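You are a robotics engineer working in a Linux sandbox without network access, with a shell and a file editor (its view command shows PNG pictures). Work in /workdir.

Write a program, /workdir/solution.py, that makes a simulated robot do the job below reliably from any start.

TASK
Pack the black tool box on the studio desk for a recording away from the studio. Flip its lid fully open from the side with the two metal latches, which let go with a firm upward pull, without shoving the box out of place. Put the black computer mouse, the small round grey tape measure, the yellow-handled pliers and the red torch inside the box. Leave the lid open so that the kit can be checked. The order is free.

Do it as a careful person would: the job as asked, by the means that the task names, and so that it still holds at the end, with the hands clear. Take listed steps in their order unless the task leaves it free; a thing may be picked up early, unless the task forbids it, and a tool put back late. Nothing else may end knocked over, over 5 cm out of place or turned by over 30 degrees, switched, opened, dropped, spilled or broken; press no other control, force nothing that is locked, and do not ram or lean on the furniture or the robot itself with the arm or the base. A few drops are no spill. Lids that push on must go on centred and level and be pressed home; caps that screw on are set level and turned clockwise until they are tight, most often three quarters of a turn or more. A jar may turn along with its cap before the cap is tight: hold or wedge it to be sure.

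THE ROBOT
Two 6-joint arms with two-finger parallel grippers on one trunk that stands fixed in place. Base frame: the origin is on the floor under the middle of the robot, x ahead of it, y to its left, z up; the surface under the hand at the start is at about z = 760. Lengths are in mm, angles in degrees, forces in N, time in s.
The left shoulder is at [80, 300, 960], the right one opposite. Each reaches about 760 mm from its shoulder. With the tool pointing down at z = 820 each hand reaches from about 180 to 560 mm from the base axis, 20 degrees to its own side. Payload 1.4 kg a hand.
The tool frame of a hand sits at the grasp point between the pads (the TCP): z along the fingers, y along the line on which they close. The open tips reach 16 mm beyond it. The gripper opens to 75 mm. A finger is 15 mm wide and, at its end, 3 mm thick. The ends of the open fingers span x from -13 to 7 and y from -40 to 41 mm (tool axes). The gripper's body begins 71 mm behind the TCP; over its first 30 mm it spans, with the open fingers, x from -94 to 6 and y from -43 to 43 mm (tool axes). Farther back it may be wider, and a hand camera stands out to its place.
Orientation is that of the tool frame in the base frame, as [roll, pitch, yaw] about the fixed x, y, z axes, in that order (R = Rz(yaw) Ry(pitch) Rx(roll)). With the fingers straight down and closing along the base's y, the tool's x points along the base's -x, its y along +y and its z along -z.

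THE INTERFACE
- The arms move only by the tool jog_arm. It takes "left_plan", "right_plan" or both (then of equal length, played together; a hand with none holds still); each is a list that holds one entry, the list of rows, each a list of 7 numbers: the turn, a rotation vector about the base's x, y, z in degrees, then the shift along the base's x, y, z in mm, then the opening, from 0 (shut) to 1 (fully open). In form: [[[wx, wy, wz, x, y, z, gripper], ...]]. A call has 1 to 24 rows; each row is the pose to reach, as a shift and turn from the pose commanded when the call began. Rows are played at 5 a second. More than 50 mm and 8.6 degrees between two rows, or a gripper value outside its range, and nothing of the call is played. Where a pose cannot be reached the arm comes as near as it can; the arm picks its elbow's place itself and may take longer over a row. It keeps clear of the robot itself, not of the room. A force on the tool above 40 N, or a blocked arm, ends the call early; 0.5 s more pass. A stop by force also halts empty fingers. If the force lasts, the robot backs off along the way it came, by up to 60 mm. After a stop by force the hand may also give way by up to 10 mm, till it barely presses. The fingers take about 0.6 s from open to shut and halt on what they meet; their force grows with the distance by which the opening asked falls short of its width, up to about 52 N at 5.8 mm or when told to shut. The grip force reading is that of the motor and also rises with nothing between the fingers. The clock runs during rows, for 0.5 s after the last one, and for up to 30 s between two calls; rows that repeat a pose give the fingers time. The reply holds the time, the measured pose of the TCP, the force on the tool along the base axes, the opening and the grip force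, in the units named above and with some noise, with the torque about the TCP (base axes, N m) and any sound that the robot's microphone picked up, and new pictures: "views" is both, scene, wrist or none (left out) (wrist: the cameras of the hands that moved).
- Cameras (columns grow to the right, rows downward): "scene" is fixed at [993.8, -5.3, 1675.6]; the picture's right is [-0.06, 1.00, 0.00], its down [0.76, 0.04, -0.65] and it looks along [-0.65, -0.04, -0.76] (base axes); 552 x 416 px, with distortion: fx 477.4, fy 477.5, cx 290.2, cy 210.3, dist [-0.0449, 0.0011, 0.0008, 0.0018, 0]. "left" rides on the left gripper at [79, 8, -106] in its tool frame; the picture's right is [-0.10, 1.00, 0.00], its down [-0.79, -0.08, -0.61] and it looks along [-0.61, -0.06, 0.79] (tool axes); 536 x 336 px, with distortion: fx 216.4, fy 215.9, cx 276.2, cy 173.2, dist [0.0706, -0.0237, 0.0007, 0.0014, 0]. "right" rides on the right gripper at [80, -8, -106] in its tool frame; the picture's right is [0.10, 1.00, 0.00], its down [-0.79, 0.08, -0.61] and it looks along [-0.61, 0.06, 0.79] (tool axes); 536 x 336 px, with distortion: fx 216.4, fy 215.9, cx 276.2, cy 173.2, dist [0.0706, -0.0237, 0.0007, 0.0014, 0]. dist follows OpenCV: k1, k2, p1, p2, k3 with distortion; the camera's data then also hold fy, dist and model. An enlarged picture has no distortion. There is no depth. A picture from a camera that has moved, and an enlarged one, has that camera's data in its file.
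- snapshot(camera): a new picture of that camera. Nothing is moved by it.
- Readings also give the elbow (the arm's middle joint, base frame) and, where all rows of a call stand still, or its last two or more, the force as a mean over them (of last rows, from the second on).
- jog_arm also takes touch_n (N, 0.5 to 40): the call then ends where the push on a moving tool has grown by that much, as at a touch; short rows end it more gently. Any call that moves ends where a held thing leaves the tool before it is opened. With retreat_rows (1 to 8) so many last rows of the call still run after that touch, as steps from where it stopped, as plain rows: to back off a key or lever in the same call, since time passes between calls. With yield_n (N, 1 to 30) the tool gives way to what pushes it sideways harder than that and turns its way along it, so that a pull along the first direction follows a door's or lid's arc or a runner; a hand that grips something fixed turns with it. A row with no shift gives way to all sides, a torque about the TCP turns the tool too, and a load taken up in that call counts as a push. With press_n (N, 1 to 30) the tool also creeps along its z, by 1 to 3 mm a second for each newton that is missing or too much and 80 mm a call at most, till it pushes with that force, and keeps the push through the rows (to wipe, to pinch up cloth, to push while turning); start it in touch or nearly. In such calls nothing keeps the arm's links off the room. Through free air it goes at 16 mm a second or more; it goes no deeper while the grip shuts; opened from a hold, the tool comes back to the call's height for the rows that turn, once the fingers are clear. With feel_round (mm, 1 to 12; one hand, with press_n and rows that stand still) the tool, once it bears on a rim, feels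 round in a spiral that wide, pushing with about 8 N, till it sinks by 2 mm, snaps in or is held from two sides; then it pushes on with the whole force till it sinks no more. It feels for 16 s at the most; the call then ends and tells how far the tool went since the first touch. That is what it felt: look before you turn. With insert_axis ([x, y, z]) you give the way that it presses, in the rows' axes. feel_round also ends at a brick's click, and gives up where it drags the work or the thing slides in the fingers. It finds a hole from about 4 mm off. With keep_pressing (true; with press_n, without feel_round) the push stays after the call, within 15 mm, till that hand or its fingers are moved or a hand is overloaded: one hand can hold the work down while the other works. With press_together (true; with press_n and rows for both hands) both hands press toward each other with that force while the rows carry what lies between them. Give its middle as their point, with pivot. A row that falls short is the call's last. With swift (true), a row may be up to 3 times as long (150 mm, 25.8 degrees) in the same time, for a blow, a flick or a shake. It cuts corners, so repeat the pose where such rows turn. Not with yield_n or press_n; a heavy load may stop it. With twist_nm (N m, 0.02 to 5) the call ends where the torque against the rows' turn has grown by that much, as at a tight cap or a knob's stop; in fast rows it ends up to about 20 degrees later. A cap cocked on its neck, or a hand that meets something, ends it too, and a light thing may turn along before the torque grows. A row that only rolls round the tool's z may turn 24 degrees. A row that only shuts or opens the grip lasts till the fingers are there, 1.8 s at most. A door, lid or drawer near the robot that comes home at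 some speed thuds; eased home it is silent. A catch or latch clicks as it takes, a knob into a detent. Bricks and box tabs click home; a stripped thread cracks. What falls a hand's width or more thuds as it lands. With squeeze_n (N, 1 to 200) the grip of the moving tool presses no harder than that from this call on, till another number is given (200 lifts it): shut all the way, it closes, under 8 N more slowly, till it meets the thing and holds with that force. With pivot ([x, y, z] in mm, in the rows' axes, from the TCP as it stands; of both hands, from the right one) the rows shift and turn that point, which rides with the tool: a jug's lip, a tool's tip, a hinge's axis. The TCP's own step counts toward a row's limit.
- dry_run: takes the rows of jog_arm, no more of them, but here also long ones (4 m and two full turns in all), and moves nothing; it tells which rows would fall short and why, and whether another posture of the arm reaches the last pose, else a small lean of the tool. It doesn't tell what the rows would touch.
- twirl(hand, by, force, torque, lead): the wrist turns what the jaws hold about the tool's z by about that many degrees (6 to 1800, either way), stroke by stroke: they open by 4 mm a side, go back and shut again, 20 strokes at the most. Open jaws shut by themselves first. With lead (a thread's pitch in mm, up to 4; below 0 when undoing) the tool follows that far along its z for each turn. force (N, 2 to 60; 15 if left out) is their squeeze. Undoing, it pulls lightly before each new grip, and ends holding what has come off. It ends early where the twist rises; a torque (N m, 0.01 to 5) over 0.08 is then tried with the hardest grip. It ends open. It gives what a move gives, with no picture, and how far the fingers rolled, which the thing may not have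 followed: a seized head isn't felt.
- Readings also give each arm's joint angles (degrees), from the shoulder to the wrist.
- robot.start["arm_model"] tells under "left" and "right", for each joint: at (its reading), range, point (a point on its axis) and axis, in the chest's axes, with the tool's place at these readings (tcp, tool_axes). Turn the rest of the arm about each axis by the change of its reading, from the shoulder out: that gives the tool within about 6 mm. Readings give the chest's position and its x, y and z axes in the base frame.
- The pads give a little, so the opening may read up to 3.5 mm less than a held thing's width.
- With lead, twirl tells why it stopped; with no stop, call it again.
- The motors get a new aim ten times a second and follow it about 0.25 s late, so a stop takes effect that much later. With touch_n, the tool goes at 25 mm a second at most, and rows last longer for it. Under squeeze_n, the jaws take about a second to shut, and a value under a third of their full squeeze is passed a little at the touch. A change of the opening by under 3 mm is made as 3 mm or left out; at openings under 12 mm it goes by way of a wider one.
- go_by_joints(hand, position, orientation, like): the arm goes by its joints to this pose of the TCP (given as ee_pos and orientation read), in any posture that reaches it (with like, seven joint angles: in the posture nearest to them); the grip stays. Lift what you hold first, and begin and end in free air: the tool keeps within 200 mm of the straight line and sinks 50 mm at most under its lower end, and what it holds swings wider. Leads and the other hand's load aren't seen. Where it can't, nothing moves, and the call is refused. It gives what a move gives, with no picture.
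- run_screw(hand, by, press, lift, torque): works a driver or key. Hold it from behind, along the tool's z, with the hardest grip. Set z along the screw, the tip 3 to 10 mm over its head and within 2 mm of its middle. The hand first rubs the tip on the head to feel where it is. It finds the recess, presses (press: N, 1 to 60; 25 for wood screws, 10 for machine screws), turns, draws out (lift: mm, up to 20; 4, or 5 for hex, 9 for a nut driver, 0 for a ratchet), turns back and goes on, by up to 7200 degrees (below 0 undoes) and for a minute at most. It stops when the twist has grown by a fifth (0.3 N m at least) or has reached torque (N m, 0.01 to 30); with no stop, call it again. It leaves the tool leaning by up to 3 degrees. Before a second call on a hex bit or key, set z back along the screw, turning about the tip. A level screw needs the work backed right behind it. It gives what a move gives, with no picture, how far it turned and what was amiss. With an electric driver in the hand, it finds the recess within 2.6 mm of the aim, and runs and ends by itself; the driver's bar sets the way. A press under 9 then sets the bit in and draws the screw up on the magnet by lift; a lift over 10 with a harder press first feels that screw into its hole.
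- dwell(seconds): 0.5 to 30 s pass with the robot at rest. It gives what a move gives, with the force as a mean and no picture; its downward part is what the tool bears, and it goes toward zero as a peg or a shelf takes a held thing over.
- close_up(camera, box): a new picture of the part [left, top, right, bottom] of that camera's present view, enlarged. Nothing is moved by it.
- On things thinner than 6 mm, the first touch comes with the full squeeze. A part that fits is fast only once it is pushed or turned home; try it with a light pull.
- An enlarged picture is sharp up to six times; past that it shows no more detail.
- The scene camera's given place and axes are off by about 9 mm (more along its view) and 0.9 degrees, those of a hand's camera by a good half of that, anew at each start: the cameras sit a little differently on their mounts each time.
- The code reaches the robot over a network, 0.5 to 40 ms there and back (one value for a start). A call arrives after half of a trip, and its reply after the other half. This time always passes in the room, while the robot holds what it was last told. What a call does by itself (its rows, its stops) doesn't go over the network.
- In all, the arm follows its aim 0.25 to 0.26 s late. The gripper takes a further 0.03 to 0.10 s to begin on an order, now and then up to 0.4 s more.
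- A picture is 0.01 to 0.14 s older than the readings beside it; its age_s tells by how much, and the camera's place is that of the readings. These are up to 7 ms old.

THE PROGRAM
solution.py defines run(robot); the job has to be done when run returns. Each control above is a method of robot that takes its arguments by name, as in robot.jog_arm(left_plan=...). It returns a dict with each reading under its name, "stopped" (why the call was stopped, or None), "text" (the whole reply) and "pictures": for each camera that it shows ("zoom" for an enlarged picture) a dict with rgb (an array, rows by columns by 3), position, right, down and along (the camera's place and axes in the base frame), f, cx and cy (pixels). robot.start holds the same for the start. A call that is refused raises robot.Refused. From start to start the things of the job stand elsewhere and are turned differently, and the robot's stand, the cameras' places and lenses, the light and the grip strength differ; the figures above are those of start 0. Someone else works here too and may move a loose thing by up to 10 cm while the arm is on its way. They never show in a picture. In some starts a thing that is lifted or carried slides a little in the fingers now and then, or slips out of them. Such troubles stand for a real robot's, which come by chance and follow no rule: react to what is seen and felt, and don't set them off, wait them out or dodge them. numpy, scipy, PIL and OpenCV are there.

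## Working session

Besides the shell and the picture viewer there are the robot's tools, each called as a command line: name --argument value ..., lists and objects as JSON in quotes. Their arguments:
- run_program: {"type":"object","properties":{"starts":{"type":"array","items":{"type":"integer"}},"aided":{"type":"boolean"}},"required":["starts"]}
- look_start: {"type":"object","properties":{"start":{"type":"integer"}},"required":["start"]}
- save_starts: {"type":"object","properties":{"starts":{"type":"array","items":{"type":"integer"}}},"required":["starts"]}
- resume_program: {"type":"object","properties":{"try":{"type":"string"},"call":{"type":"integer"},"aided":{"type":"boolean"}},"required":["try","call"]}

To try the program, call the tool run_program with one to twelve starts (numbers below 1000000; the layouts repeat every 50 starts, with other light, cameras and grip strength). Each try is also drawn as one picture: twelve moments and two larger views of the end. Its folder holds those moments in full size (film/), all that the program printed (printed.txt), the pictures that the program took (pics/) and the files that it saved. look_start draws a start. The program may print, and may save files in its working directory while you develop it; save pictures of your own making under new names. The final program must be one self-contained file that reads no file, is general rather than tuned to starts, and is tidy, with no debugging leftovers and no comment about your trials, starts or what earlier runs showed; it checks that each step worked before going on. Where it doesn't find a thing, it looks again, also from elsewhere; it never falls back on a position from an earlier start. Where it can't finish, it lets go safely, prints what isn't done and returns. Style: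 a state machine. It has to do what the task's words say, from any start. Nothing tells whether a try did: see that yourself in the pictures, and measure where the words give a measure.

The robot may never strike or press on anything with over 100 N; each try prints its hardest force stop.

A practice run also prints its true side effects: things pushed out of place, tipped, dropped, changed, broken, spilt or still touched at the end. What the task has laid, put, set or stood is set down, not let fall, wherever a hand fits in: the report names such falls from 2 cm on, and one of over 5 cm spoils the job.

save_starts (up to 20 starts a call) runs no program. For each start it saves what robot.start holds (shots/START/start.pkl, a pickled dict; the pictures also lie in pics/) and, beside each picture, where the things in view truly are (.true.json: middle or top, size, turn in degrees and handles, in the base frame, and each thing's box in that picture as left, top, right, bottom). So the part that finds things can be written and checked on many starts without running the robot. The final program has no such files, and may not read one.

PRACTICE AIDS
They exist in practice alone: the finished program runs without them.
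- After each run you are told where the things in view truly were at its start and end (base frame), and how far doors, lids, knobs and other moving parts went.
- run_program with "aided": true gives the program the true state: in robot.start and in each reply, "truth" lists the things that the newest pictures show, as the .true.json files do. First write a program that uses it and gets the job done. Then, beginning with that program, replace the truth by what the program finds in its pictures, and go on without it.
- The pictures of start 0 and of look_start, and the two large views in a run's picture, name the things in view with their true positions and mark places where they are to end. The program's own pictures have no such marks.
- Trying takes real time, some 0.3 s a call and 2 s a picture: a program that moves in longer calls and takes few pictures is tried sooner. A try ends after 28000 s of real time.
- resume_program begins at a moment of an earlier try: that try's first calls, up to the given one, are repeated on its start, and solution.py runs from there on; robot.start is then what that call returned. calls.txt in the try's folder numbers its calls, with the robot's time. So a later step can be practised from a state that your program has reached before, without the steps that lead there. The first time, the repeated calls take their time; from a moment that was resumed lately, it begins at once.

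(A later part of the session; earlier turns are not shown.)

```bash
cd /workdir/dev; export OMP_NUM_THREADS=1 OPENBLAS_NUM_THREADS=1; (PYTHONPATH=. nohup python3 t144.py $(seq 0 2 49) > audit_a.txt 2>&1 &) ; (PYTHONPATH=. nohup python3 t144.py $(seq 1 2 49) > audit_b.txt 2>&1 &); sleep 2; ps aux | grep t144 | head -3; cat p0_head.py; sed -n 1,340p p6_job.py
```

```text
agent    12427  0.0  0.0   4320  2612 ?        S    21:59   0:00 grep t144
"""Open the tool box and pack the mouse, the tape measure, the pliers and the torch into it.

The hand cameras calibrate the arms and find everything by its edges. `Job` is the state machine:
survey, find_latches, unlatch, open_lid, then pick, put and check for each thing, and finish. `choose`
selects the next step, `find` looks for a thing that is not where it was, and `recover` follows a failure.
Lengths are in mm, angles in degrees and forces in N, all in the robot's base frame.
"""



# ----------------------------------------------------------------- the job

SURVEY = np.array([[-25, 30, 70, 75, 40, 75], [-40, 10, 95, 65, 35, 110], [-35, -5, 110, 80, 35, 100],
                   [50, 20, 70, 80, -5, 60], [30, 30, 35, 80, 30, 100], [40, -40, 115, 65, 10, 40],
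                   [-20, -40, 95, 75, 20, -75], [45, 5, 105, 45, -35, -95], [55, 10, 95, 60, -40, -110],
                   [30, 30, 65, 75, -30, -65]], float)
PARK = np.array([-35, -25, 85, 78, 0, 0], float)  # well over the sweep of the lid
FIXED = [DESK_TOP, CHEST, MAST]
UNSEEN = Solid([700, 0, DESK], [520, 900, 215])
BOX_WEIGHT, LID_WEIGHT, MOST_FALL = 17.0, 6.0, 48.0
LID_TRIES, LID_ROUNDS, THING_TRIES, PATIENCE = 18, 26, 10, 45
FAINT, HOPELESS = 0.2, -70.0


def own(side, q):
    """A posture of the right arm, mirrored for the left one."""
    return q * np.array([-SIDES[side], 1, 1, 1, -SIDES[side], -SIDES[side]])


class Job:
    """The state machine: each state is a method that returns the name of the next one."""

    def __init__(self, robot):
        self.robot = robot
        self.arms = {side: Arm(robot, side) for side in SIDES}
        self.arms["right"].other, self.arms["left"].other = self.arms.values()
        self.things = [Thing(forms) for forms in FORMS]
        self.views, self.bystanders, self.brink, self.box, self.home, self.reach = [], [], None, None, None, None
        self.thing, self.move = None, None
        self.latched, self.light_press = True, 1.5
        self.tries, self.rounds, self.failures, self.returns = 0, 0, 0, 0

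    # -- helpers

    def room(self, but=None):
        """What stands still, without the box."""
        return FIXED + self.bystanders + [solid for thing in self.things if thing is not but and not thing.held
                                          for solid in thing.solids()]

    def around(self, arm):
        """Everything that an arm keeps clear of on its way."""
        return self.room() + self.box.solids() + arm.other.solids(margin=15)

    def on_desk(self, places):
        return self.brink.distance(frames(places)[0]) > 0

    def go(self, arm, q, margin=35.0):
        if not arm.travel(q, self.around(arm), margin):
            raise Failed("the %s arm met something on its way" % arm.side)

    def park(self, arm):
        self.go(arm, own(arm.side, PARK))

    # -- looking round

    def survey(self):
        """Take pictures all round, calibrate the arms by them, and find the box, the things and what stands near."""
        high, first = FIXED + [UNSEEN], not self.views
        for arm in self.arms.values() if first else ():
            self.views.append(View(arm.side, self.robot.start))
            tcp = arm.pose[0]
            arm.straight(np.append(tcp[:2], max(tcp[2], DESK + 235)), step=30)
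            arm.travel(own(arm.side, PARK), high)
        for arm in self.arms.values():
            for q in SURVEY if first else SURVEY[RANDOM.permutation(len(SURVEY))[:5]] + RANDOM.uniform(-9, 9, (5, 6)) * (1, 0, 0, 0, 1, 1):
                arm.travel(own(arm.side, q), high + arm.other.solids(), 20)
                self.views.append(arm.look())
            arm.travel(own(arm.side, PARK), high + arm.other.solids(), 20)
        matches = calibrate(self.views, {side: arm.calibration for side, arm in self.arms.items()})
        for arm in self.arms.values():
            arm.goal = arm.q
        place, score = BOX_LOOK.locate(self.views, (330, -250), (760, 350), tries=3)[0]
        note("matches", matches, "box", place, round(score, 2))  #D
        if matches < 150 or score < 0.45:
            raise Failed("the box is not clearly seen")
        self.box, self.brink, self.bystanders = Box(place), desk_brink(self.views), [seen_chest(self.views)]
        note("brink", self.brink.centre[0] + 500, rotvec(self.brink.axes)[2], "chest", self.bystanders[0].centre[0] + 122, rotvec(self.bystanders[0].axes)[2])  #D
        for thing in self.things:
            thing.place, score = thing.kind.look.locate(self.views, *REGION, self.box.solids(), allowed=self.on_desk)[0]
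            thing.seen = score > thing.kind.sure + 0.12
            note(thing.kind.name, thing.place, round(score, 2), offset(self, thing))  #D
        for look, count, height, radius in ((BOTTLE_LOOK, 1, 215, 36), (CUP_LOOK, 2, 95, 45)):
            for place, score in look.locate(self.views, (300, -650), (740, 600), self.box.solids() + self.bystanders, tries=16)[:count]:
                if score > 0.33:
                    self.bystanders.append(Solid([*place[:2], DESK], (0, 0, height - 0.6 * radius), radius=radius))
                    note("bystander", height, place[:2], round(score, 2), level=2)  #D
        return "find_latches"

    def find_latches(self):
        """Look the box's long sides in the face till it is clear which has the latches and which the hinges."""
        boxes, views = [Box(self.box.place + (0, 0, yaw)) for yaw in (0, 180)], []
        for _ in range(3):
            for box in boxes:
                points, facing = pose_of(box.frame, grid((-130, 130), [-108], [135]))[0], -box.frame[1][:, 1]
                if facing[0] < 0.5:
                    views.append(self.look_at(self.arms.values(), points, 300, box.body(), views, facing))
            scores = [box.fittings(self.views) + box.fittings(views) for box in boxes]
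            note("fittings", boxes[0].place, *[box.fittings(v) for v in (self.views, views) for box in boxes])  #D
            if np.ptp(scores) > 0.3:
                break
        self.box = boxes[np.argmax(scores)]
        self.home = self.box.place.copy()
        return "choose"

    def look_at(self, arms, points, distance, screens, earlier, facing=UP):
        """A picture of some points on a face, by the arm that sees them best and from another side than `earlier` views."""
        def score(q):
            tcp, axes, _ = forward(arm.side, q)
            eye = tcp + apply(axes, CAMERA)
            x, y, z = np.moveaxis(unit(points - eye[:, None]) @ axes, -1, 0)
            down, across, ray = abs(np.degrees(np.arctan2(-x, z)) - 17), abs(np.degrees(np.arcsin(y))), unit(middle - eye)
            value = -(2 * np.maximum(down - 11, 0) + 2 * np.maximum(across - 33, 0) + 0.3 * (down + across)).mean(1)
            value -= 0.1 * abs(np.linalg.norm(middle - eye, axis=1) - distance) + 60 * np.maximum(ray @ facing + 0.75, 0)
            value -= 0.04 * np.linalg.norm((q - arm.goal) * Q_WEIGHT, axis=1) + 60 * sum(s.hides(eye, middle) for s in screens)
            value -= sum(60 * np.maximum(0.5 - np.linalg.norm(ray - unit(middle - view.position), axis=1), 0) for view in earlier)
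            return value + 2 * room_and_gap(arm.side, q, arm.balls, solids, 40)

        plans, middle = [], points.mean(0)
        for arm in arms:
            arm.opening, solids = OPEN, self.around(arm)
            plans.append((*search(score, Q_LOW + 12, Q_HIGH - 12, 4000, 7), arm))
        q, _, arm = max(plans, key=lambda plan: plan[1])
        self.go(arm, q)
        return arm.look()

    def find_box(self):
        """Look at the box and correct its place and its lid's angle."""
        box, views = self.box, []
        corners = grid((-190, 190), (-95, 95), [125])
        points = np.vstack([pose_of(frame, corners)[0] for frame in (box.frame, box.frame, box.lid_frame(box.angle))])
        screens = [box.block(box.lid_frame(box.angle), (0, 0, 150), (260, 140, 30))] if box.is_open else []
        for reach, least in ((45, 0.3), (120, 0.28), (120, 0.24)):
            for arm in self.arms.values():
                views.append(self.look_at([arm], points, 450, screens, views))
            fits = [box.fit(views, reach, (0, 4)), (None, 0) if self.latched else box.fit(views, reach, (80, 108))]
            (_, rival), (state, score) = sorted(fits, key=lambda fit: fit[1])
            note("box fit", state[:3] - box.place, state[3], score, rival)  #D
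            if score > max(least, rival + 0.06) and np.linalg.norm(state[:2] - box.place[:2]) < 0.8 * reach:
                unmoved = box.is_open and np.linalg.norm(state[:2] - box.place[:2]) < 15
                box.place, box.angle = (state[:3] + box.place) / 2 if unmoved else state[:3], state[3]
                self.home = self.home if self.tries else box.place.copy()
                return
        raise Failed("the box is not where it was")

    def spot(self, thing, centre, reach, in_box):
        """Look at an area from two sides, then more closely at its likeliest spot.

        Returns by how much the best find there passes for the thing, and its form and place.
        """
        def allowed(places):
            free = gap(frames(places, level + 17)[0][:, None], 0, [MAST] + taken) > 6
            return (self.box.contains(places) == in_box) & self.on_desk(places) & (free | (in_box and thing.packed))

        level, aim, views = DESK + in_box * Box.FLOOR, centre, []
        taken = [solid for other in self.things if other.seen and other is not thing for solid in other.solids()]
        screens = self.box.solids() + self.bystanders
        for _ in range(4):
            points = np.append(aim, level + 20) + grid((-1, 1), (-1, 1), [0]) * (reach / 2 if len(views) < 2 else 30)
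            views.append(self.look_at(self.arms.values(), points, 280, self.box.solids(), views))
            if len(views) > 1:
                finds = [(score - kind.sure - thing.doubt(place), kind, place) for kind in thing.forms
                         for place, score in kind.look.locate(views, centre - reach, centre + reach, screens, level, 20, allowed)]
                margin, kind, place = max(finds, key=lambda find: find[0])
                note("  spot", len(views), in_box, kind.name, place - thing.place, margin + kind.sure, truth(self, thing, place))  #D
                if margin > 0.08 * (len(views) == 2) or margin + kind.sure < FAINT:
                    break
                aim = place[:2]
        return margin, kind, place

    def seek(self, thing, areas):
        """Search areas (centre, reach, in the box, handicap), the likeliest first, and take the best find; False if none will do."""
        finds = []
        for centre, reach, in_box, handicap in areas:
            margin, kind, place = self.spot(thing, centre, reach, in_box)
            finds.append((margin - handicap, kind, place, in_box))
            if margin - handicap > 0.1 * (len(finds) > 1):
                break
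        margin, kind, place, in_box = max(finds, key=lambda find: find[0])
        thing.seen = margin + thing.doubt(place) > 0
        if thing.seen:
            thing.kind, thing.place, thing.packed = kind, place, in_box
        return thing.seen

    def find(self):
        """Look for a thing round its last place, then all over the desk, and in the box if it may have fallen in."""
        thing, last = self.thing, self.thing.place[:2]
        wide = sorted(grid((310, 580), (-400, -60, 280)), key=lambda centre: np.linalg.norm(centre - last))
        areas = [(last, 150, False, 0)] + [(centre, 180, False, 0) for centre in wide]
        if self.box.is_open and thing.lifted:
            over = self.box.contains(thing.place)
            areas.insert(0 if over else len(areas), (self.box.place[:2], 200, True, 0 if over else 0.1))
        if not self.seek(thing, areas):
            thing.tries += 3
            print("The %s is not to be seen." % thing.kind.name)
        return "choose"

    # -- the lid

    def come_to_bar(self, lift):
        arm = self.arms[lift.side]
        arm.opening = 50.0
        self.go(arm, lift.posture(0, 30))
        arm.settle()
        return arm

    def take_bar(self, arm, lift, firmly=False):
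        """Grip the carry bar with the fingertips down on the lid, and note how the hand then lies in the box's frame.

        A firm press seats it deep between the pads for a hard pull, but would latch a free lid again.
        Where even the light press does that, it is made lighter.
        """
        arm.grip(50, 200)
        arm.weight, clicks = 0.0, arm.clicks
        for arm.opening, back in ((50.0, 8), (29.0, 0)):
            arm.straight(*lift.poses(1.5, back), step=3 + back / 2)
        arm.weight, arm.opening = -7.0 if firmly else -self.light_press, 0.0
        for arm.squeeze, rows in ((2, 5), (200 if firmly else 18, 3)):
            arm.play([arm.goal] * rows)
        if arm.clicks > clicks and not firmly:
            self.light_press = max(self.light_press - 0.8, -0.5)
        self.check_bar(arm)
        origin, axes = self.box.frame
        self.box.place[:2] += (arm.miss @ axes[:, 1]) * axes[:2, 1]
        lift.held = (arm.pose[0] - self.box.frame[0]) @ axes, axes.T @ arm.pose[1]
        note("bar", arm.side, arm.width, "miss", arm.miss @ self.box.frame[1], level=2)  #D

    def check_bar(self, arm):
        if not 14 < arm.width < 30:
            raise Failed("the carry bar is not in the hand")

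    def leave_bar(self, arm, lift, angle):
        arm.grip(50)
        arm.weight, arm.trim = 0.0, np.zeros(6)
        arm.straight(*lift.poses(angle, 30))

    def move_bar(self, arm, lift, height):
        """Bring the bar over the box's own place, with the box hanging by `height` or sliding on the desk.

        False if it comes up too easily for the whole box to hang from it.
        """
        tcp, axes = pose_of(Box(self.home).frame, *lift.held)
        arm.weight, arm.trim = BOX_WEIGHT if height else LID_WEIGHT - 1, np.zeros(6)
        aim = inverse(arm.side, tcp + (height or 2) * UP, axes, nearest=True)
        arm.follow(joint_line(arm.q, aim), 8)
        for _ in range(8):
            miss = arm.miss * (1, 1, height > 0)
            note("  move_bar", height, arm.miss @ self.box.frame[1], arm.width, level=3)  #D
            self.check_bar(arm)
            if miss[2] > 12:
                return False
            if np.linalg.norm(miss) < (4 if height else 7) or max(abs(arm.trim)) > 9:
                break
            trim = arm.trim + swung(arm.side, aim, -0.7 * miss) - aim
            arm.trim = trim * min(1, 10 / max(abs(trim)))
            arm.play([aim] * 2)
        self.box.place = self.home + np.append((arm.pose[0] - tcp)[:2], rotvec(arm.pose[1] @ axes.T)[2])
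        return True

    def lower_bar(self, arm, lift):
        """Let the bar down in a grip that it can turn in, never drawing the lid shut, and tell from the hand where the box stands."""
        self.check_bar(arm)
        arm.weight, arm.trim, arm.squeeze = LID_WEIGHT, np.zeros(6), 14
        arm.play([arm.q] * 2)
        back = self.box.frame[1][:, 1]
        self.box.place[:2] += max((arm.pose[0] - lift.holding(lift.angle_at(arm.pose[0]))[0]) @ back, 0) * back[:2]
        arm.weight = LID_WEIGHT / 2
        arm.follow(joint_line(arm.q, inverse(arm.side, *lift.holding(1.5), nearest=True)), 8)
        arm.play([arm.goal] * 3)
        self.check_bar(arm)
        self.box.place[:2] += arm.miss[:2]

    def set_back(self, arm, lift):
        """Where the box has shifted, draw it back to its own place by the bar; by a free lid only from far off."""
        if np.linalg.norm((self.box.place - self.home) * (1, 1, 2)) > (12 if self.latched else 24):
            arm.squeeze = 200 if self.latched else 18
            arm.play([arm.q] * 2)
            self.move_bar(arm, lift, 0)
            self.lower_bar(arm, lift)

    def lid_comes(self, arm, lift):
        """In a light grip, lead the lid along its arc with a pull too weak for the whole box; True if it follows."""
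        arm.squeeze, arm.trim, angles = 18, np.zeros(6), [0.0]
        for arm.weight in (7, 8.5) + (9.5,) * 6:
            lead = angles[-1] + 4.5
            arm.play([lift.rolled(*lift.holding(lead), 0, -1.5 * lead)] * 5)
            if arm.width < 14:
                self.light_press = min(self.light_press + 0.6, 2.7)
            self.check_bar(arm)
            angles.append(lift.angle_at(arm.pose[0]))
            note("  pull", arm.weight, "angle", round(angles[-1], 1), arm.width, level=2)  #D
            if angles[-1] > min(angles[1] + 5.5, 14):
                return True
            if len(angles) > 4 and angles[-1] < angles[-3] + 1:
                break
        return False

    def plan_unlatch(self):
        plans, plane = [], self.box.frame[1][:, 1:]
        for (side, arm), style in itertools.product(self.arms.items(), (Flick, Knock)):
            lift = max((Lift(self.box, side, angle, self.room(), style.LEAN, BOX_WEIGHT * (style.HANG > 0)) for angle in (18, 8)),
                       key=lambda lift: min(lift.value, 5) + 0.4 * lift.angle)
            if lift.value > -15:
                holder = [solid for tug in ((0, 0), style.TUG) for solid in arm.solids(swung(side, lift.posture(0), plane @ tug), 12)]
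                plans.append((lift, style(self.box, arm.other.side, self.room() + holder)))
        if not plans:
            raise Failed("the carry bar is out of reach")
        return max(plans, key=lambda plan: min(plan[0].value, 0) + plan[0].value + plan[1].value)

    def jolt(self, arm, lift, blow, level):
        """Both hands' brisk rows; they end with the box on the desk and the striking hand clear."""
        def tugged(back, up, roll):
            return arm.order(swung(arm.side, lift.rolled(tcp, axes, roll, 0), self.box.frame[1] @ (0, back, up)))

        helper, (tugs, strokes) = arm.other, blow.LEVELS[level]
        if blow.HANG and not self.move_bar(arm, lift, blow.HANG):
            return
        height = blow.HANG and arm.pose[0][2] - DESK - lift.held[0][2]
        helper.follow(joint_line(helper.goal, blow.posture(blow.START, height=height)), 10)
        helper.settle()
        watch(self, "ready", height, arm.miss @ self.box.frame[1], helper.miss @ self.box.frame[1], level=2)  #D
        self.check_bar(arm)
        tcp, axes, _ = forward(arm.side, arm.goal)
        rows = [tugged(*tug) for tug in tugs]
        arm.weight, arm.trim = LID_WEIGHT, np.zeros(6)
        rows += [tugged(*tug) for tug in blow.EASE]
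        if not jog({arm: rows, helper: [helper.order(blow.posture(shift, height=height)) for shift in strokes]}, swift=True):
            arm.play([arm.q])
        watch(self, "blow", level, "width", arm.width)  #D
        helper.follow(joint_line(helper.goal, blow.posture(blow.CLEAR)), 20)

    def unlatch(self):
        """One hand pulls the carry bar up firmly. Where that only lifts the box, the other one jolts it as well.

        A click tells that the latches had let go and have caught again; that try needs no harder one after it.
        """
        (lift, blow), planned = self.plan_unlatch(), self.box.place[:2].copy()
        note("lift", lift.side, lift.angle, lift.choice, round(lift.value), type(blow).__name__, blow.choice, round(blow.value))  #D
        helper = self.arms[blow.side]
```

```bash
cd /workdir/dev; sed -n 341,668p p6_job.py
```

```text
        self.park(helper.other)
        helper.opening = 0.0
        self.go(helper, blow.posture(blow.CLEAR), 25)
        arm = self.come_to_bar(lift)
        while True:
            if self.tries:
                self.take_bar(arm, lift)
                self.latched, clicks = not self.lid_comes(arm, lift), arm.clicks
                self.lower_bar(arm, lift)
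                watch(self, "tested", self.latched, self.box.place - self.home, level=2)  #D
                self.set_back(arm, lift)
                self.latched = self.latched or arm.clicks > clicks
            if not self.latched or self.tries > LID_TRIES or np.linalg.norm(self.box.place[:2] - planned) > 25:
                break
            self.take_bar(arm, lift, firmly=True)
            in_vain, self.tries = self.tries - arm.clicks, self.tries + 1
            if in_vain > 0:
                self.jolt(arm, lift, blow, int(in_vain % 3 != 1))
            else:
                self.move_bar(arm, lift, 10)
                watch(self, "pulled", arm.miss @ self.box.frame[1], level=2)  #D
            self.lower_bar(arm, lift)
            if arm.adrift:
                raise Failed("the hands were stopped short")
        self.leave_bar(arm, lift, 0)
        watch(self, "set back", self.box.place - self.home, "latched", self.latched)  #D
        self.find_box()
        return "choose"

    def plan_lid(self):
        room = self.room()
        plans = [(Lift(self.box, side, 103, room + arm.other.solids(own(arm.other.side, PARK))), None) for side, arm in self.arms.items()]
        for angle in (20, 14, 9):
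            if max(lift.value for lift, _ in plans) > 6:
                break
            for side, arm in self.arms.items():
                lift = Lift(self.box, side, angle, room)
                if lift.value > -10:
                    holder = arm.solids(lift.posture(0)) + arm.solids(lift.posture(angle))
                    push = Push(self.box, arm.other.side, angle, room, holder)
                    lift.value = min(lift.value, push.value + 6)
                    plans.append((lift, push))
        return max(plans, key=lambda plan: plan[0].value)

    def swing_lid(self, arm, lift):
        """Lead the lid along its arc. Higher up the grip eases, so that the bar turns in it without dragging the box."""
        angles, twist = np.linspace(9, lift.angle, int((lift.angle - 9) / 3.5) + 2)[1:], -0.25 * self.box.frame[1][:, 0]
        for arm.squeeze, part in ((18, angles[angles < 42]), (9, angles[angles >= 42])):
            jog({arm: [arm.order(lift.posture(angle), self.box.lid_load(angle), twist) for angle in part]})
            self.check_bar(arm)

    def open_lid(self):
        """Raise the lid by its bar; where that hand cannot take it all the way, the other one pushes it over."""
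        lift, push = self.plan_lid()
        note("lift", lift.side, lift.angle, lift.choice, round(lift.value), push and (push.choice, round(push.value)))  #D
        helper = self.arms[lift.side].other
        self.park(helper)
        if push:
            self.park(helper.other)
            helper.opening = 0.0
            self.go(helper, push.posture(push.first, 70))
            helper.settle()
        arm = self.come_to_bar(lift)
        self.take_bar(arm, lift)
        self.latched = not self.lid_comes(arm, lift)
        if self.latched:
            self.lower_bar(arm, lift)
            raise Failed("the lid does not come up")
        self.swing_lid(arm, lift)
        watch(self, "lifted", arm.width, arm.miss @ self.box.frame[1])  #D
        if push:
            helper.straight(*push.poses(push.first), step=10)
            helper.weight = LID_WEIGHT / 3
            helper.play(push.posture(np.linspace(push.first, push.wedge, 4)))
            watch(self, "under", helper.miss @ self.box.frame[1])  #D
        self.leave_bar(arm, lift, lift.angle)
        self.box.angle = lift.angle if push else Box.WIDE_OPEN
        self.park(arm)
        watch(self, "left")  #D
        if push:
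            helper.play(push.posture(np.arange(push.wedge, push.LAST, 2.5)))
            watch(self, "pushed", helper.miss @ self.box.frame[1])  #D
            helper.weight = 0.0
            helper.straight(helper.pose[0] - 25 * self.box.frame[1][:, 1])
            helper.opening = OPEN
            self.box.angle = Box.WIDE_OPEN
            self.park(helper)
        self.find_box()
        watch(self, "end")  #D
        if not self.box.is_open:
            raise Failed("the lid did not stay open")
        return "choose"

    # -- the things

    def plan_move(self, thing):
        """The next move for a thing: into the box, or first to a spot from which that goes better.

        Also its worth, and by how much that falls short of the worth of the thing's best way into the box.
        """
        opened, room = Box(self.box.place, Box.WIDE_OPEN), self.room(thing)
        self.reach = self.reach or {side: Reach(opened, side, FIXED + self.bystanders) for side in SIDES}
        packed = [solid for other in self.things if other.packed and other is not thing for solid in other.solids()]

        def packings(anywhere):
            return [Packing(thing, side, room, opened, self.reach[side], packed, anywhere) for side in SIDES]

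        plans = [(packing.value, packing) for packing in packings(False)]
        best = direct = max(value for value, _ in plans)
        for packing, side in itertools.product(packings(True) if direct < 8 else (), SIDES):
            best = max(best, packing.value)
            if packing.value > direct + 8:
                staging = Staging(thing, side, room + opened.solids(), self.brink, packing)
                plans.append((packing.value + min(staging.value - 10, 0) - 8, staging))
                if not self.box.is_open and staging.value < 10:
                    staging = Staging(thing, side, room + self.box.solids(), self.brink, packing, early=True)
                    plans.append((packing.value + min(staging.value - 10, 0) - 11, staging))
        value, move = max(plans, key=lambda plan: plan[0])
        return move, value, best - value

    def choose_for_lid(self):
        """Free the lid, with the box back in its own place, before it is raised."""
        self.rounds += 1
        if self.rounds > LID_ROUNDS or self.latched and self.tries > LID_TRIES:
            return "finish"
        astray = np.linalg.norm(self.box.place[:2] - self.home[:2]) > 35 and self.rounds < LID_ROUNDS / 2
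        return "unlatch" if self.latched or astray else "open_lid"

    def choose(self):
        """Pick the next step. A thing that is better taken while the lid is shut is moved aside first."""
        left = [thing for thing in self.things if not thing.packed and thing.tries < THING_TRIES]
        if not self.box.is_open:
            left = [thing for thing in left if not thing.waits]
            if not left:
                return self.choose_for_lid()
        if not left:
            return "finish"
        thing = self.thing = min(left, key=lambda thing: thing.tries)
        if not thing.seen:
            return "find"
        self.move, value, loss = self.plan_move(thing)
        note(thing.kind.name, type(self.move).__name__, self.move.side, self.move.choice, value, "loss", loss, "fall", self.move.choice is not None and self.move.target(self.move.choice)[2], level=2 - self.box.is_open - self.move.early)  #D
        if not self.box.is_open and not self.move.early:
            thing.waits = True
        elif value > -8 or value > HOPELESS and loss < 16 + 12 * thing.tries:
            return "pick"
        elif value < HOPELESS and thing.kind.spare:
            thing.kind, frame = thing.kind.spare
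            thing.lay(*pose_of(thing.frame, *frame))
        else:
            thing.tries, thing.seen = thing.tries + 1, value > HOPELESS
        return "choose"

    def lies_there(self, arm, thing, trust):
        """Look at a thing from over it; False if it is seen not to lie there.

        Its place is corrected across the line of sight only, since one picture tells little along it.
        """
        look, views = thing.kind.look, [arm.look()]
        if not views[0].shows(thing.frame[0][None] + 20 * UP, self.box.solids())[0]:
            note("  hover hidden")  #D
            return True
        place, score = look.adjust(views, thing.place)
        other, rival = look.locate(views, place[:2] - 110, place[:2] + 110, self.box.solids(), DESK, 12, self.on_desk)[0]
        note("  hover", place - thing.place, score, "rival", other - place, rival, truth(self, thing, place))  #D
        sure, doubt = thing.kind.sure, thing.doubt(place)
        elsewhere = np.linalg.norm(other[:2] - place[:2]) > 8 and rival > max(score + 0.08, sure + 0.08) + 3 * doubt
        if elsewhere or score < sure - 0.12 - 2 * doubt:
            return False
        shift, ray = place - thing.place, unit(thing.frame[0] + 20 * UP - views[0].position) * (1, 1, 0)
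        thing.place = thing.place + np.interp(score - sure, (-0.06, 0.1), (0, trust)) * (shift - (shift @ ray) * ray)
        return True

    def pick(self):
        """Come down over the thing in two steps, each time making sure that it still lies there, and take it."""
        move, thing = self.move, self.thing
        kind, arm, hover = move.kind, self.arms[move.side], move.choice[4]
        self.park(arm.other)
        arm.opening = OPEN
        self.go(arm, inverse(arm.side, *backed(*move.hold(), hover), nearest=True))
        arm.settle(3)
        thing.seen, thing.tries = False, thing.tries + 0.5
        there = self.lies_there(arm, thing, 1.0)
        if there:
            arm.straight(*backed(*move.hold(), move.CLOSE), step=15)
            arm.settle()
            there = self.lies_there(arm, thing, 0.5)
        if not there or joint_room(arm.side, inverse(arm.side, *move.hold())) < -3:
            thing.missed += [] if there else [thing.place]
            arm.straight(*backed(*move.hold(), hover), step=15)
            return "find"
        thing.tries += 0.5
        arm.grip(kind.opening)
        done = arm.straight(*move.hold(), step=8)
        arm.weight = -kind.press
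        done = done and arm.play([arm.goal] * 2)
        note("  down", arm.miss @ arm.pose[1], "dz", arm.miss[2], arm.goal[2])  #D
        if not done or np.linalg.norm(arm.miss) > 12:
            raise Failed("the fingers met something over the " + kind.name)
        arm.opening, arm.squeeze = 0.0, kind.squeeze
        arm.play([arm.goal] * 7)
        note("  grip", arm.width, arm.miss @ arm.pose[1])  #D
        if not kind.fits(arm.width):
            thing.missed.append(thing.place)
            raise Failed("the %s is not in the hand" % kind.name)
        arm.weight, arm.load = kind.weight, np.c_[move.load(move.choice), kind.balls[:, 3]]
        thing.held, thing.lifted, self.returns = True, True, 0
        if not self.carry(arm, backed(*move.hold(), hover), 10, 15, 12):
            raise Failed("the %s does not come up" % kind.name)
        note("  up", arm.width, truth(self, thing), level=2)  #D
        return "put"

    def carry(self, arm, pose, step, slack=12.0, tolerance=2.5):
        """A straight move with the thing in the hand; False if something holds it up by more than `slack`."""
        done = arm.straight(*pose, step=step)
        if done and arm.miss[2] < 7:
            arm.settle(tolerance)
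        if not self.thing.kind.fits(arm.width):
            raise Failed("the %s has slipped" % self.thing.kind.name)
        note("  carry", arm.miss, level=2 - (arm.miss[2] > slack))  #D
        return done and arm.miss[2] < slack and np.linalg.norm(arm.miss) < slack + 15

    def let_go(self, arm):
        """Open the fingers a little, and note where that leaves the thing."""
        thing = self.thing
        thing.lay(*pose_of(arm.pose, *relative(self.move.grip(self.move.choice))))
        thing.held = False
        arm.weight, arm.load, arm.opening = 0.0, np.zeros((0, 4)), min(arm.width + 13, OPEN)
        arm.play([arm.goal] * 4)

    def set_down(self, arm, way, slack=45.0):
        """Carry the thing to the last pose of a way, go down it to within `slack` of the first, let go and come back."""
        self.go(arm, inverse(arm.side, *way[-1], nearest=True))
        note("  over", arm.width, truth(self, self.thing))  #D
        if all(self.carry(arm, pose, 12) for pose in way[:1:-1]) and self.carry(arm, way[1], 12, max(slack - 15, 12)):
            if self.carry(arm, backed(*way[0], 0, -3), 6, slack, np.inf):
                note("  set", arm.width, arm.miss, truth(self, self.thing))  #D
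                self.let_go(arm)
            arm.straight(*way[1], step=8)
        arm.straight(*way[-1], step=15)
        note("  left", truth(self, self.thing, self.thing.place))  #D
        if self.thing.held:
            raise Failed("the %s met something" % self.thing.kind.name)

    def put(self):
        """Set the thing down in the box, or on its spot on the desk."""
        move, thing = self.move, self.thing
        tcp, axes, fall = move.target(move.choice)
        slack = np.clip(MOST_FALL + 5 * thing.tries - fall, 10, 45)
        self.set_down(self.arms[move.side], [backed(tcp, axes, *step) for step in move.WAY_OUT], slack)
        thing.tries, thing.packed, thing.waits = thing.tries - 1, isinstance(move, Packing), True
        return "check"

    def check(self):
        """See that the thing lies where it was put. What was let go deep in the box is there unless it clearly shows outside."""
        thing, middle = self.thing, self.box.place[:2]
        further = [(middle, 200, True, 0.04), (middle, 330, False, 0.12)] if thing.packed else []
        self.seek(thing, [(thing.place[:2], 70, thing.packed, 0)] + further)
        return "choose"

    # -- failures and the end

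    def lower(self, arm):
        """With no way left to a better spot, lower what the hand holds till it stands, and let go."""
        for _ in range(30):
            if not arm.straight(forward(arm.side, arm.goal)[0] - 15 * UP) or arm.miss[2] > 12:
                break
        self.let_go(arm)

    def empty(self, arm):
        """Take a held thing back to where it lay, and draw the fingers off whatever they touch."""
        if len(arm.load):
            arm.play([arm.goal] * 3)
            if not self.thing.kind.fits(arm.width):
                note("  slipped at", arm.pose[0], arm.width, truth(self, self.thing, self.thing.place))  #D
                self.let_go(arm)
            elif self.returns == 3:
                self.lower(arm)
            else:
                self.returns += 1
                self.set_down(arm, [backed(*self.move.hold(), back) for back in (0, 22, self.move.choice[4])])
        if arm.opening < OPEN:
            arm.weight, arm.trim, arm.opening = 0.0, np.zeros(6), min(arm.width + 13, OPEN)
            arm.play([arm.q] * 3)
            arm.straight(*backed(*arm.pose, 35))
            arm.opening = OPEN

    def recover(self):
        """After a failed step: empty the hands, and see how the box stands."""
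        for arm in self.arms.values():
            self.empty(arm)
        if self.failures > PATIENCE:
            return "finish"
        if self.home is None:
            return "find_latches" if self.box else "survey"
        self.find_box()
        return "choose"

    def finish(self):
        """Take a last look at the lid, and get the hands clear."""
        if self.failures <= PATIENCE:
            was_open = self.box.is_open
            self.find_box()
            if was_open and not self.box.is_open:
                raise Failed("the lid has fallen")
        for arm in self.arms.values() if self.box else ():
            self.park(arm)
        return "done"

    def report(self):
        undone = ["the %s is not in the box" % thing.kind.name for thing in self.things if not thing.packed]
        undone += [] if self.box and self.box.is_open else ["the lid is not open"]
        print("Not done: %s." % "; ".join(undone) if undone else "The kit is in the box and the lid is open.")


def run(robot):
    job, state = Job(robot), "survey"
    job, state = resumed(job, state)  #D
    while state != "done" and job.failures < PATIENCE + 4:
        checkpoint(job, state)  #D
        try:
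            state = getattr(job, state)()
        except (Failed, robot.Refused) as problem:
            print("%s: %s" % (state, problem))
            job.failures, state = job.failures + 1, "recover"
            if job.failures > DEV_PATIENCE: break  #D
    checkpoint(job, state)  #D
    job.report()
```

```bash
cd /workdir/dev; sleep 20; ps aux | head -20 | cut -c1-150; cat audit_a.txt audit_b.txt
```

```text
USER       PID %CPU %MEM    VSZ   RSS TTY      STAT START   TIME COMMAND
root         1  0.2  0.3  67092 14852 ?        S<Ll 01:45   2:57 /process_api --firecracker-init --addr 0.0.0.0:2024 --max-ws-buffer-size 32768 --bloc
root         2  0.0  0.0      0     0 ?        S    01:45   0:00 [kthreadd]
root         3  0.0  0.0      0     0 ?        S    01:45   0:00 [pool_workqueue_release]
root         4  0.0  0.0      0     0 ?        I<   01:45   0:00 [kworker/R-rcu_gp]
root         5  0.0  0.0      0     0 ?        I<   01:45   0:00 [kworker/R-sync_wq]
root         6  0.0  0.0      0     0 ?        I<   01:45   0:00 [kworker/R-kvfree_rcu_reclaim]
root         7  0.0  0.0      0     0 ?        I<   01:45   0:00 [kworker/R-slub_flushwq]
root         8  0.0  0.0      0     0 ?        I<   01:45   0:00 [kworker/R-netns]
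root        10  0.0  0.0      0     0 ?        I<   01:45   0:00 [kworker/0:0H-kblockd]
root        13  0.0  0.0      0     0 ?        I<   01:45   0:00 [kworker/R-mm_percpu_wq]
root        14  0.0  0.0      0     0 ?        S    01:45   0:00 [ksoftirqd/0]
root        15  0.0  0.0      0     0 ?        I    01:45   0:04 [rcu_preempt]
root        16  0.0  0.0      0     0 ?        S    01:45   0:00 [rcu_exp_par_gp_kthread_worker/0]
root        17  0.0  0.0      0     0 ?        S    01:45   0:00 [rcu_exp_gp_kthread_worker]
root        18  0.0  0.0      0     0 ?        S    01:45   0:00 [migration/0]
root        19  0.0  0.0      0     0 ?        I<   01:45   0:00 [kworker/R-vmap_drain]
root        20  0.0  0.0      0     0 ?        I<   01:45   0:00 [kworker/R-vmap_drain_helpers]
root        21  0.0  0.0      0     0 ?        S    01:45   0:00 [cpuhp/0]
root        22  0.0  0.0      0     0 ?        S    01:45   0:00 [cpuhp/1]
Traceback (most recent call last):
  File "/workdir/dev/t144.py", line 2, in <module>
    from off import *
  File "/workdir/dev/off.py", line 3, in <module>
    for f in ('p1_kin.py','p2_eye.py','p2b_cal.py','p2c_find.py','p3_arm.py','p4_box.py','p5_things.py','p6_job.py','tail_log.py'): exec(open('/workdir/dev/'+f).read())
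                                                                                                                                    ~~~~^^^^^^^^^^^^^^^^^^^^^^^^^^^^^^^^
  File "<string>", line 6, in <module>
ModuleNotFoundError: No module named 'cv2'
Traceback (most recent call last):
  File "/workdir/dev/t144.py", line 2, in <module>
    from off import *
  File "/workdir/dev/off.py", line 3, in <module>
    for f in ('p1_kin.py','p2_eye.py','p2b_cal.py','p2c_find.py','p3_arm.py','p4_box.py','p5_things.py','p6_job.py','tail_log.py'): exec(open('/workdir/dev/'+f).read())
                                                                                                                                    ~~~~^^^^^^^^^^^^^^^^^^^^^^^^^^^^^^^^
  File "<string>", line 6, in <module>
ModuleNotFoundError: No module named 'cv2'
```

```bash
cd /workdir/dev; echo $PYTHONPATH; export OMP_NUM_THREADS=1 OPENBLAS_NUM_THREADS=1; (nohup python3 t144.py $(seq 0 2 49) > audit_a.txt 2>&1 &) ; (nohup python3 t144.py $(seq 1 2 49) > audit_b.txt 2>&1 &); sleep 30; ps aux | grep t144 | head -3 | cut -c1-150; cat audit_a.txt audit_b.txt; ls ../runs | tail -5; cat ../runs/074_start53/printed.txt | cut -c1-170 | head -120
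```

```text
agent    12487  0.0  0.0   4320  2656 ?        S    22:01   0:00 grep t144
073_start82
073_start99
074_start53
074_start55
074_start96
== 0 survey t 0
matches 1249 box [501.3 193.2 270.4] 0.66
brink 221.47 -4.4 chest 161.03 -1.2
pliers [ 362.2 -207.8  426.1] 0.81 [13.8  8.8  0.9]
torch [284.   13.6  62.2] 0.76 [1.  7.4 0.8]
mouse [ 548.9 -219.4  165.5] 0.59 [ 7.1 14.4  4.5]
tape measure [312.9 185.1  60.1] 0.65 [  -2.9    6.9 -177.1]
== 46 find_latches t 83
fittings [501.3 193.2 270.4] 0.01 0.28 -0.03 0.32
tape measure Staging left [   0.5   -2.4    0.7   -0.1   90.   282.2 -107.7 -148.8] 10.78 loss 11.0 fall 0.0
  hover [ 2.   4.8 -4. ] 0.36 rival [  0.7  -0.3 177.3] 0.38 true z [ 0. 67.] tilt 1 [  -4.9    2.1 -173.1]
  hover [ 2.1  4.5 -4. ] 0.29 rival [  0.4   0.1 178.6] 0.31 true z [ 0. 67.] tilt 1 [  -5.9    0.1 -171. ]
  down [-0.5  0.9  0.3] dz -0.28 131.83
  grip 31.8 [-0.8 -0.3  2.2]
  over 31.8 true z [ 62. 130.] tilt 2 
  set 31.8 [ 0.8 -1.6  2.7] true z [ 0. 68.] tilt 1 
  left true z [ 0. 67.] tilt 1 [  10.9   11.4 -178.3]
  spot 2 False tape measure [  4.9  -1.2 181.3] 0.53 true z [ 0. 67.] tilt 1 [ 6.  12.7  0.3]
== 90 unlatch t 220
lift left 18 [-0.9  0.5 -8.1 -8.1 -0. ] 18 Knock [ -5.6  12.1   7.2 -55.9] 8
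  call 120 STOP row 1 (left hand): the held thing left the tool
  call 122 STOP row 4 (right hand): the force on the tool passed its limit at 40 N
124 blow 0 width 22.2 | lid 6.9 z 1 26 box [12.1 13.9] 0.0
unlatch: the hands were stopped short
== 128 recover t 294
  anchor left [-16.5  -4.6 -15.5] [-0.7  5.1 -0.6]
  adrift left [ 0.1 -1.9  8.7]
  adrift right [-0.5  1.7  5.9]
box fit [-1.4  6.5  0.3] 4.0 0.45 0
== 142 unlatch t 321
lift left 18 [-0.  -0.4 -8.  -7.8 -0.2] 18 Knock [ -8.5  19.2  14.3 -53.5] 7
162 set back [-12.7  14.2   0.4] latched False | lid 2.4 z 1 10 box [12.2 13.8] 1.0
box fit [-1.5  5.5  0.1] 2.39 0.44 0.25
== 169 open_lid t 381
lift left 103 [ 1.   2.3 -5.  28.5  0.1] 15 None
184 lifted 21.6 [-2.   1.7  1.4] | lid 103.3 z 1 200 box [12.2 13.8] 1.0
189 left | lid 105.0 z 1 199 box [12.2 13.8] 1.0
box fit [-8.1 -2.9  0.8] 103.34 0.34 0.18
196 end | lid 105.0 z 1 199 box [12.3 13.7] 1.0
pliers Packing right [ -0.5 -17.9  -2.4  -6.   85.9 -32.1  10.5  23.1 -67.8 -24.4  20.6] 19.76 loss 0.0 fall 8.82
  hover [-1.9 -2.  -1.1] 0.67 rival [-0.3 -0.   0.1] 0.67 true z [-2. 17.] tilt 1 [15.7 10.8  1.9]
  hover [0.4 0.4 0.2] 0.67 rival [   0.   -0. -360.] 0.67 true z [-2. 17.] tilt 1 [15.3 10.4  1.7]
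  down [-0.5  2.6  2.4] dz -2.5 100.55
  grip 49.8 [-0.6  2.3  2.6]
  call 212 STOP row 12 (right hand): the held thing left the tool
pick: the pliers has slipped
== 212 recover t 491
  slipped at [ 363.4 -189.3  863.8] 0.0 true z [-2. 17.] tilt 1 [19.5 23.6  1.8]
  adrift left [-0.7  1.  -0. ]
  adrift right [ 2.5  0.8 -3.5]
box fit [-1.  -1.2  0.4] 104.33 0.34 0.16
torch Staging left [  1.   -1.8   8.  -11.7  79.9 477.6 206.  111.2] 10.19 loss 11.63 fall 0.0
  hover [-0.   0.7 -0.1] 0.58 rival [-1.7 -2.8  0.4] 0.57 true z [ 0. 44.] tilt 0 [1.1 6.7 1. ]
  hover [-0.2  1.4  0.1] 0.58 rival [-0.1 -0.3  0.1] 0.58 true z [ 0. 44.] tilt 0 [1.3 5.4 0.8]
  down [-1.4 -0.3 -1.3] dz 1.17 102.82
  grip 28.8 [-0.8 -1.2  1.2]
  over 28.8 true z [ 67. 116.] tilt 3 
  set 28.4 [1.1 0.8 4.2] true z [ 2. 53.] tilt 6 
  left true z [ 4. 48.] tilt 0 [-3.8  4.2  1.8]
  spot 2 False torch [-478.8 -206.8 -111.2] -1.0 true z [ 4. 48.] tilt 0 [ 115. -149.  113.]
== 270 find t 613
  spot 2 True torch [-0.6 -1.1  0.7] 0.62 true z [ 4. 48.] tilt 0 [-3.2  5.3  1.1]
mouse Packing right [   0.5   17.3    8.4    5.    81.5 -122.3   -6.6   43.4   95.2   23.3  -16.1] 8.08 loss 0.0 fall 20.67
  hover [-2.3  0.2  1. ] 0.51 rival [ 2.2 -0.8 -0. ] 0.51 true z [ 0. 38.] tilt 0 [ 9.4 14.2  3.5]
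  hover [-2.   1.7 -0.7] 0.44 rival [ 107.9  -23.4 -104.9] 0.48 true z [ 0. 38.] tilt 0 [10.3 12.6  4.2]
  down [ 1.  -2.1  1.8] dz -2.23 80.5
  grip 59.2 [ 0.3 -2.3  2.5]
  over 59.2 true z [142. 212.] tilt 26 
  set 57.6 [0.4 0.  4.1] true z [12. 80.] tilt 24 
  left true z [-7. 65.] tilt 42 [-19.7  11.2  16.1]
  spot 2 True mouse [-80.5 -27.  198.6] 0.39 true z [-7. 65.] tilt 42 [ 60.8  38.2 177.6]
  spot 3 True mouse [-18.8  -0.7 366.6] 0.39 true z [-7. 65.] tilt 42 [-0.9 11.9  9.5]
tape measure Packing left [  0.5  17.4  -1.4   0.1  88.8  12.2 -40.8  15.5  82.   17.4 -11.3] 19.9 loss 0.0 fall 1.31
  hover [-0.6  5.5 -3.2] 0.35 rival [  0.1   0.  179.8] 0.35 true z [ 0. 67.] tilt 1 [6.7 7.2 3.6]
  hover [-0.7  1.2  3.4] 0.32 rival [ 51.6 -12.7 183.8] 0.29 true z [ 0. 67.] tilt 1 [ 7.3  9.2 -1.7]
  down [-2.1  0.4 -3.2] dz 3.71 66.83
  grip 31.8 [-1.1 -1.3 -0.2]
  over 31.8 true z [128. 201.] tilt 10 
  set 31.8 [-1.1 -1.3  5.8] true z [ 4. 76.] tilt 12 
  left true z [ 4. 71.] tilt 1 [-6.   7.2  2.2]
  spot 2 True tape measure [ -3.8  -3.2 178.3] 0.39 true z [ 4. 71.] tilt 1 [  -2.2   10.4 -176.1]
  spot 3 True tape measure [ -3.5  -3.2 179.1] 0.48 true z [ 4. 71.] tilt 1 [  -2.5   10.4 -176.9]
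== 364 find t 769
  spot 2 False pliers [  0.7  -7.4 361.7] 0.71 true z [-2. 17.] tilt 1 [14.8  9.4  0.8]
pliers Staging right [  -0.5    5.9   -0.1    1.9   90.   325.5 -139.2   24. ] 8.87 loss 8.0 fall 0.0
  hover [ 1.3  0.8 -0. ] 0.62 rival [   0.6   -0.5 -360.8] 0.62 true z [-2. 17.] tilt 1 [13.6  8.6  0.8]
  hover [-1.1  1.8  0.2] 0.55 rival [ 0.8 -0.7 -1. ] 0.56 true z [-2. 17.] tilt 1 [14.8  7.   0.6]
  down [-0.2  2.2  2.2] dz -2.15 116.31
  grip 48.2 [-0.3  1.9  2.4]
  over 48.2 true z [68. 88.] tilt 2 
  set 48.2 [ 0.  -0.5  2.4] true z [-1. 19.] tilt 1 
  left true z [-2. 17.] tilt 1 [9.4 2.7 1.2]
  spot 2 False pliers [ -2.2  -0.3 359.9] 0.73 true z [-2. 17.] tilt 1 [11.6  3.   1.3]
pliers Packing left [  0.5  12.8   1.5 -10.2  42.2  95.2 -22.1  18.2  89.9  13.1  -3.1] 15.87 loss 0.0 fall 1.64
  hover [-4.7 -0.7  0.3] 0.66 rival [  -0.    -0.1 -360. ] 0.66 true z [-2. 17.] tilt 1 [16.3  3.7  1. ]
  hover [-0.8 -0.3  0.2] 0.65 rival [  -0.1   -0.1 -360.1] 0.65 true z [-2. 17.] tilt 1 [15.4  3.3  0.8]
  down [-0.2  0.9  2.1] dz -1.94 51.32
  grip 51.4 [ 0.2 -3.8  2.7]
  over 51.4 true z [138. 157.] tilt 3 
  set 51.4 [-0.  -4.5  8.7] true z [ 1. 58.] tilt 13 
  left true z [ 2. 45.] tilt 9 [-13.3   3.9  -1. ]
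  spot 2 True pliers [  1.6  -0.2 360.5] 0.63 true z [ 2. 45.] tilt 9 [-14.9   4.   -1.5]
== 451 finish t 931
box fit [-3.3 -2.2 -0.3] 103.21 0.33 0.12
== 460 done t 968
The kit is in the box and the lid is open.
```

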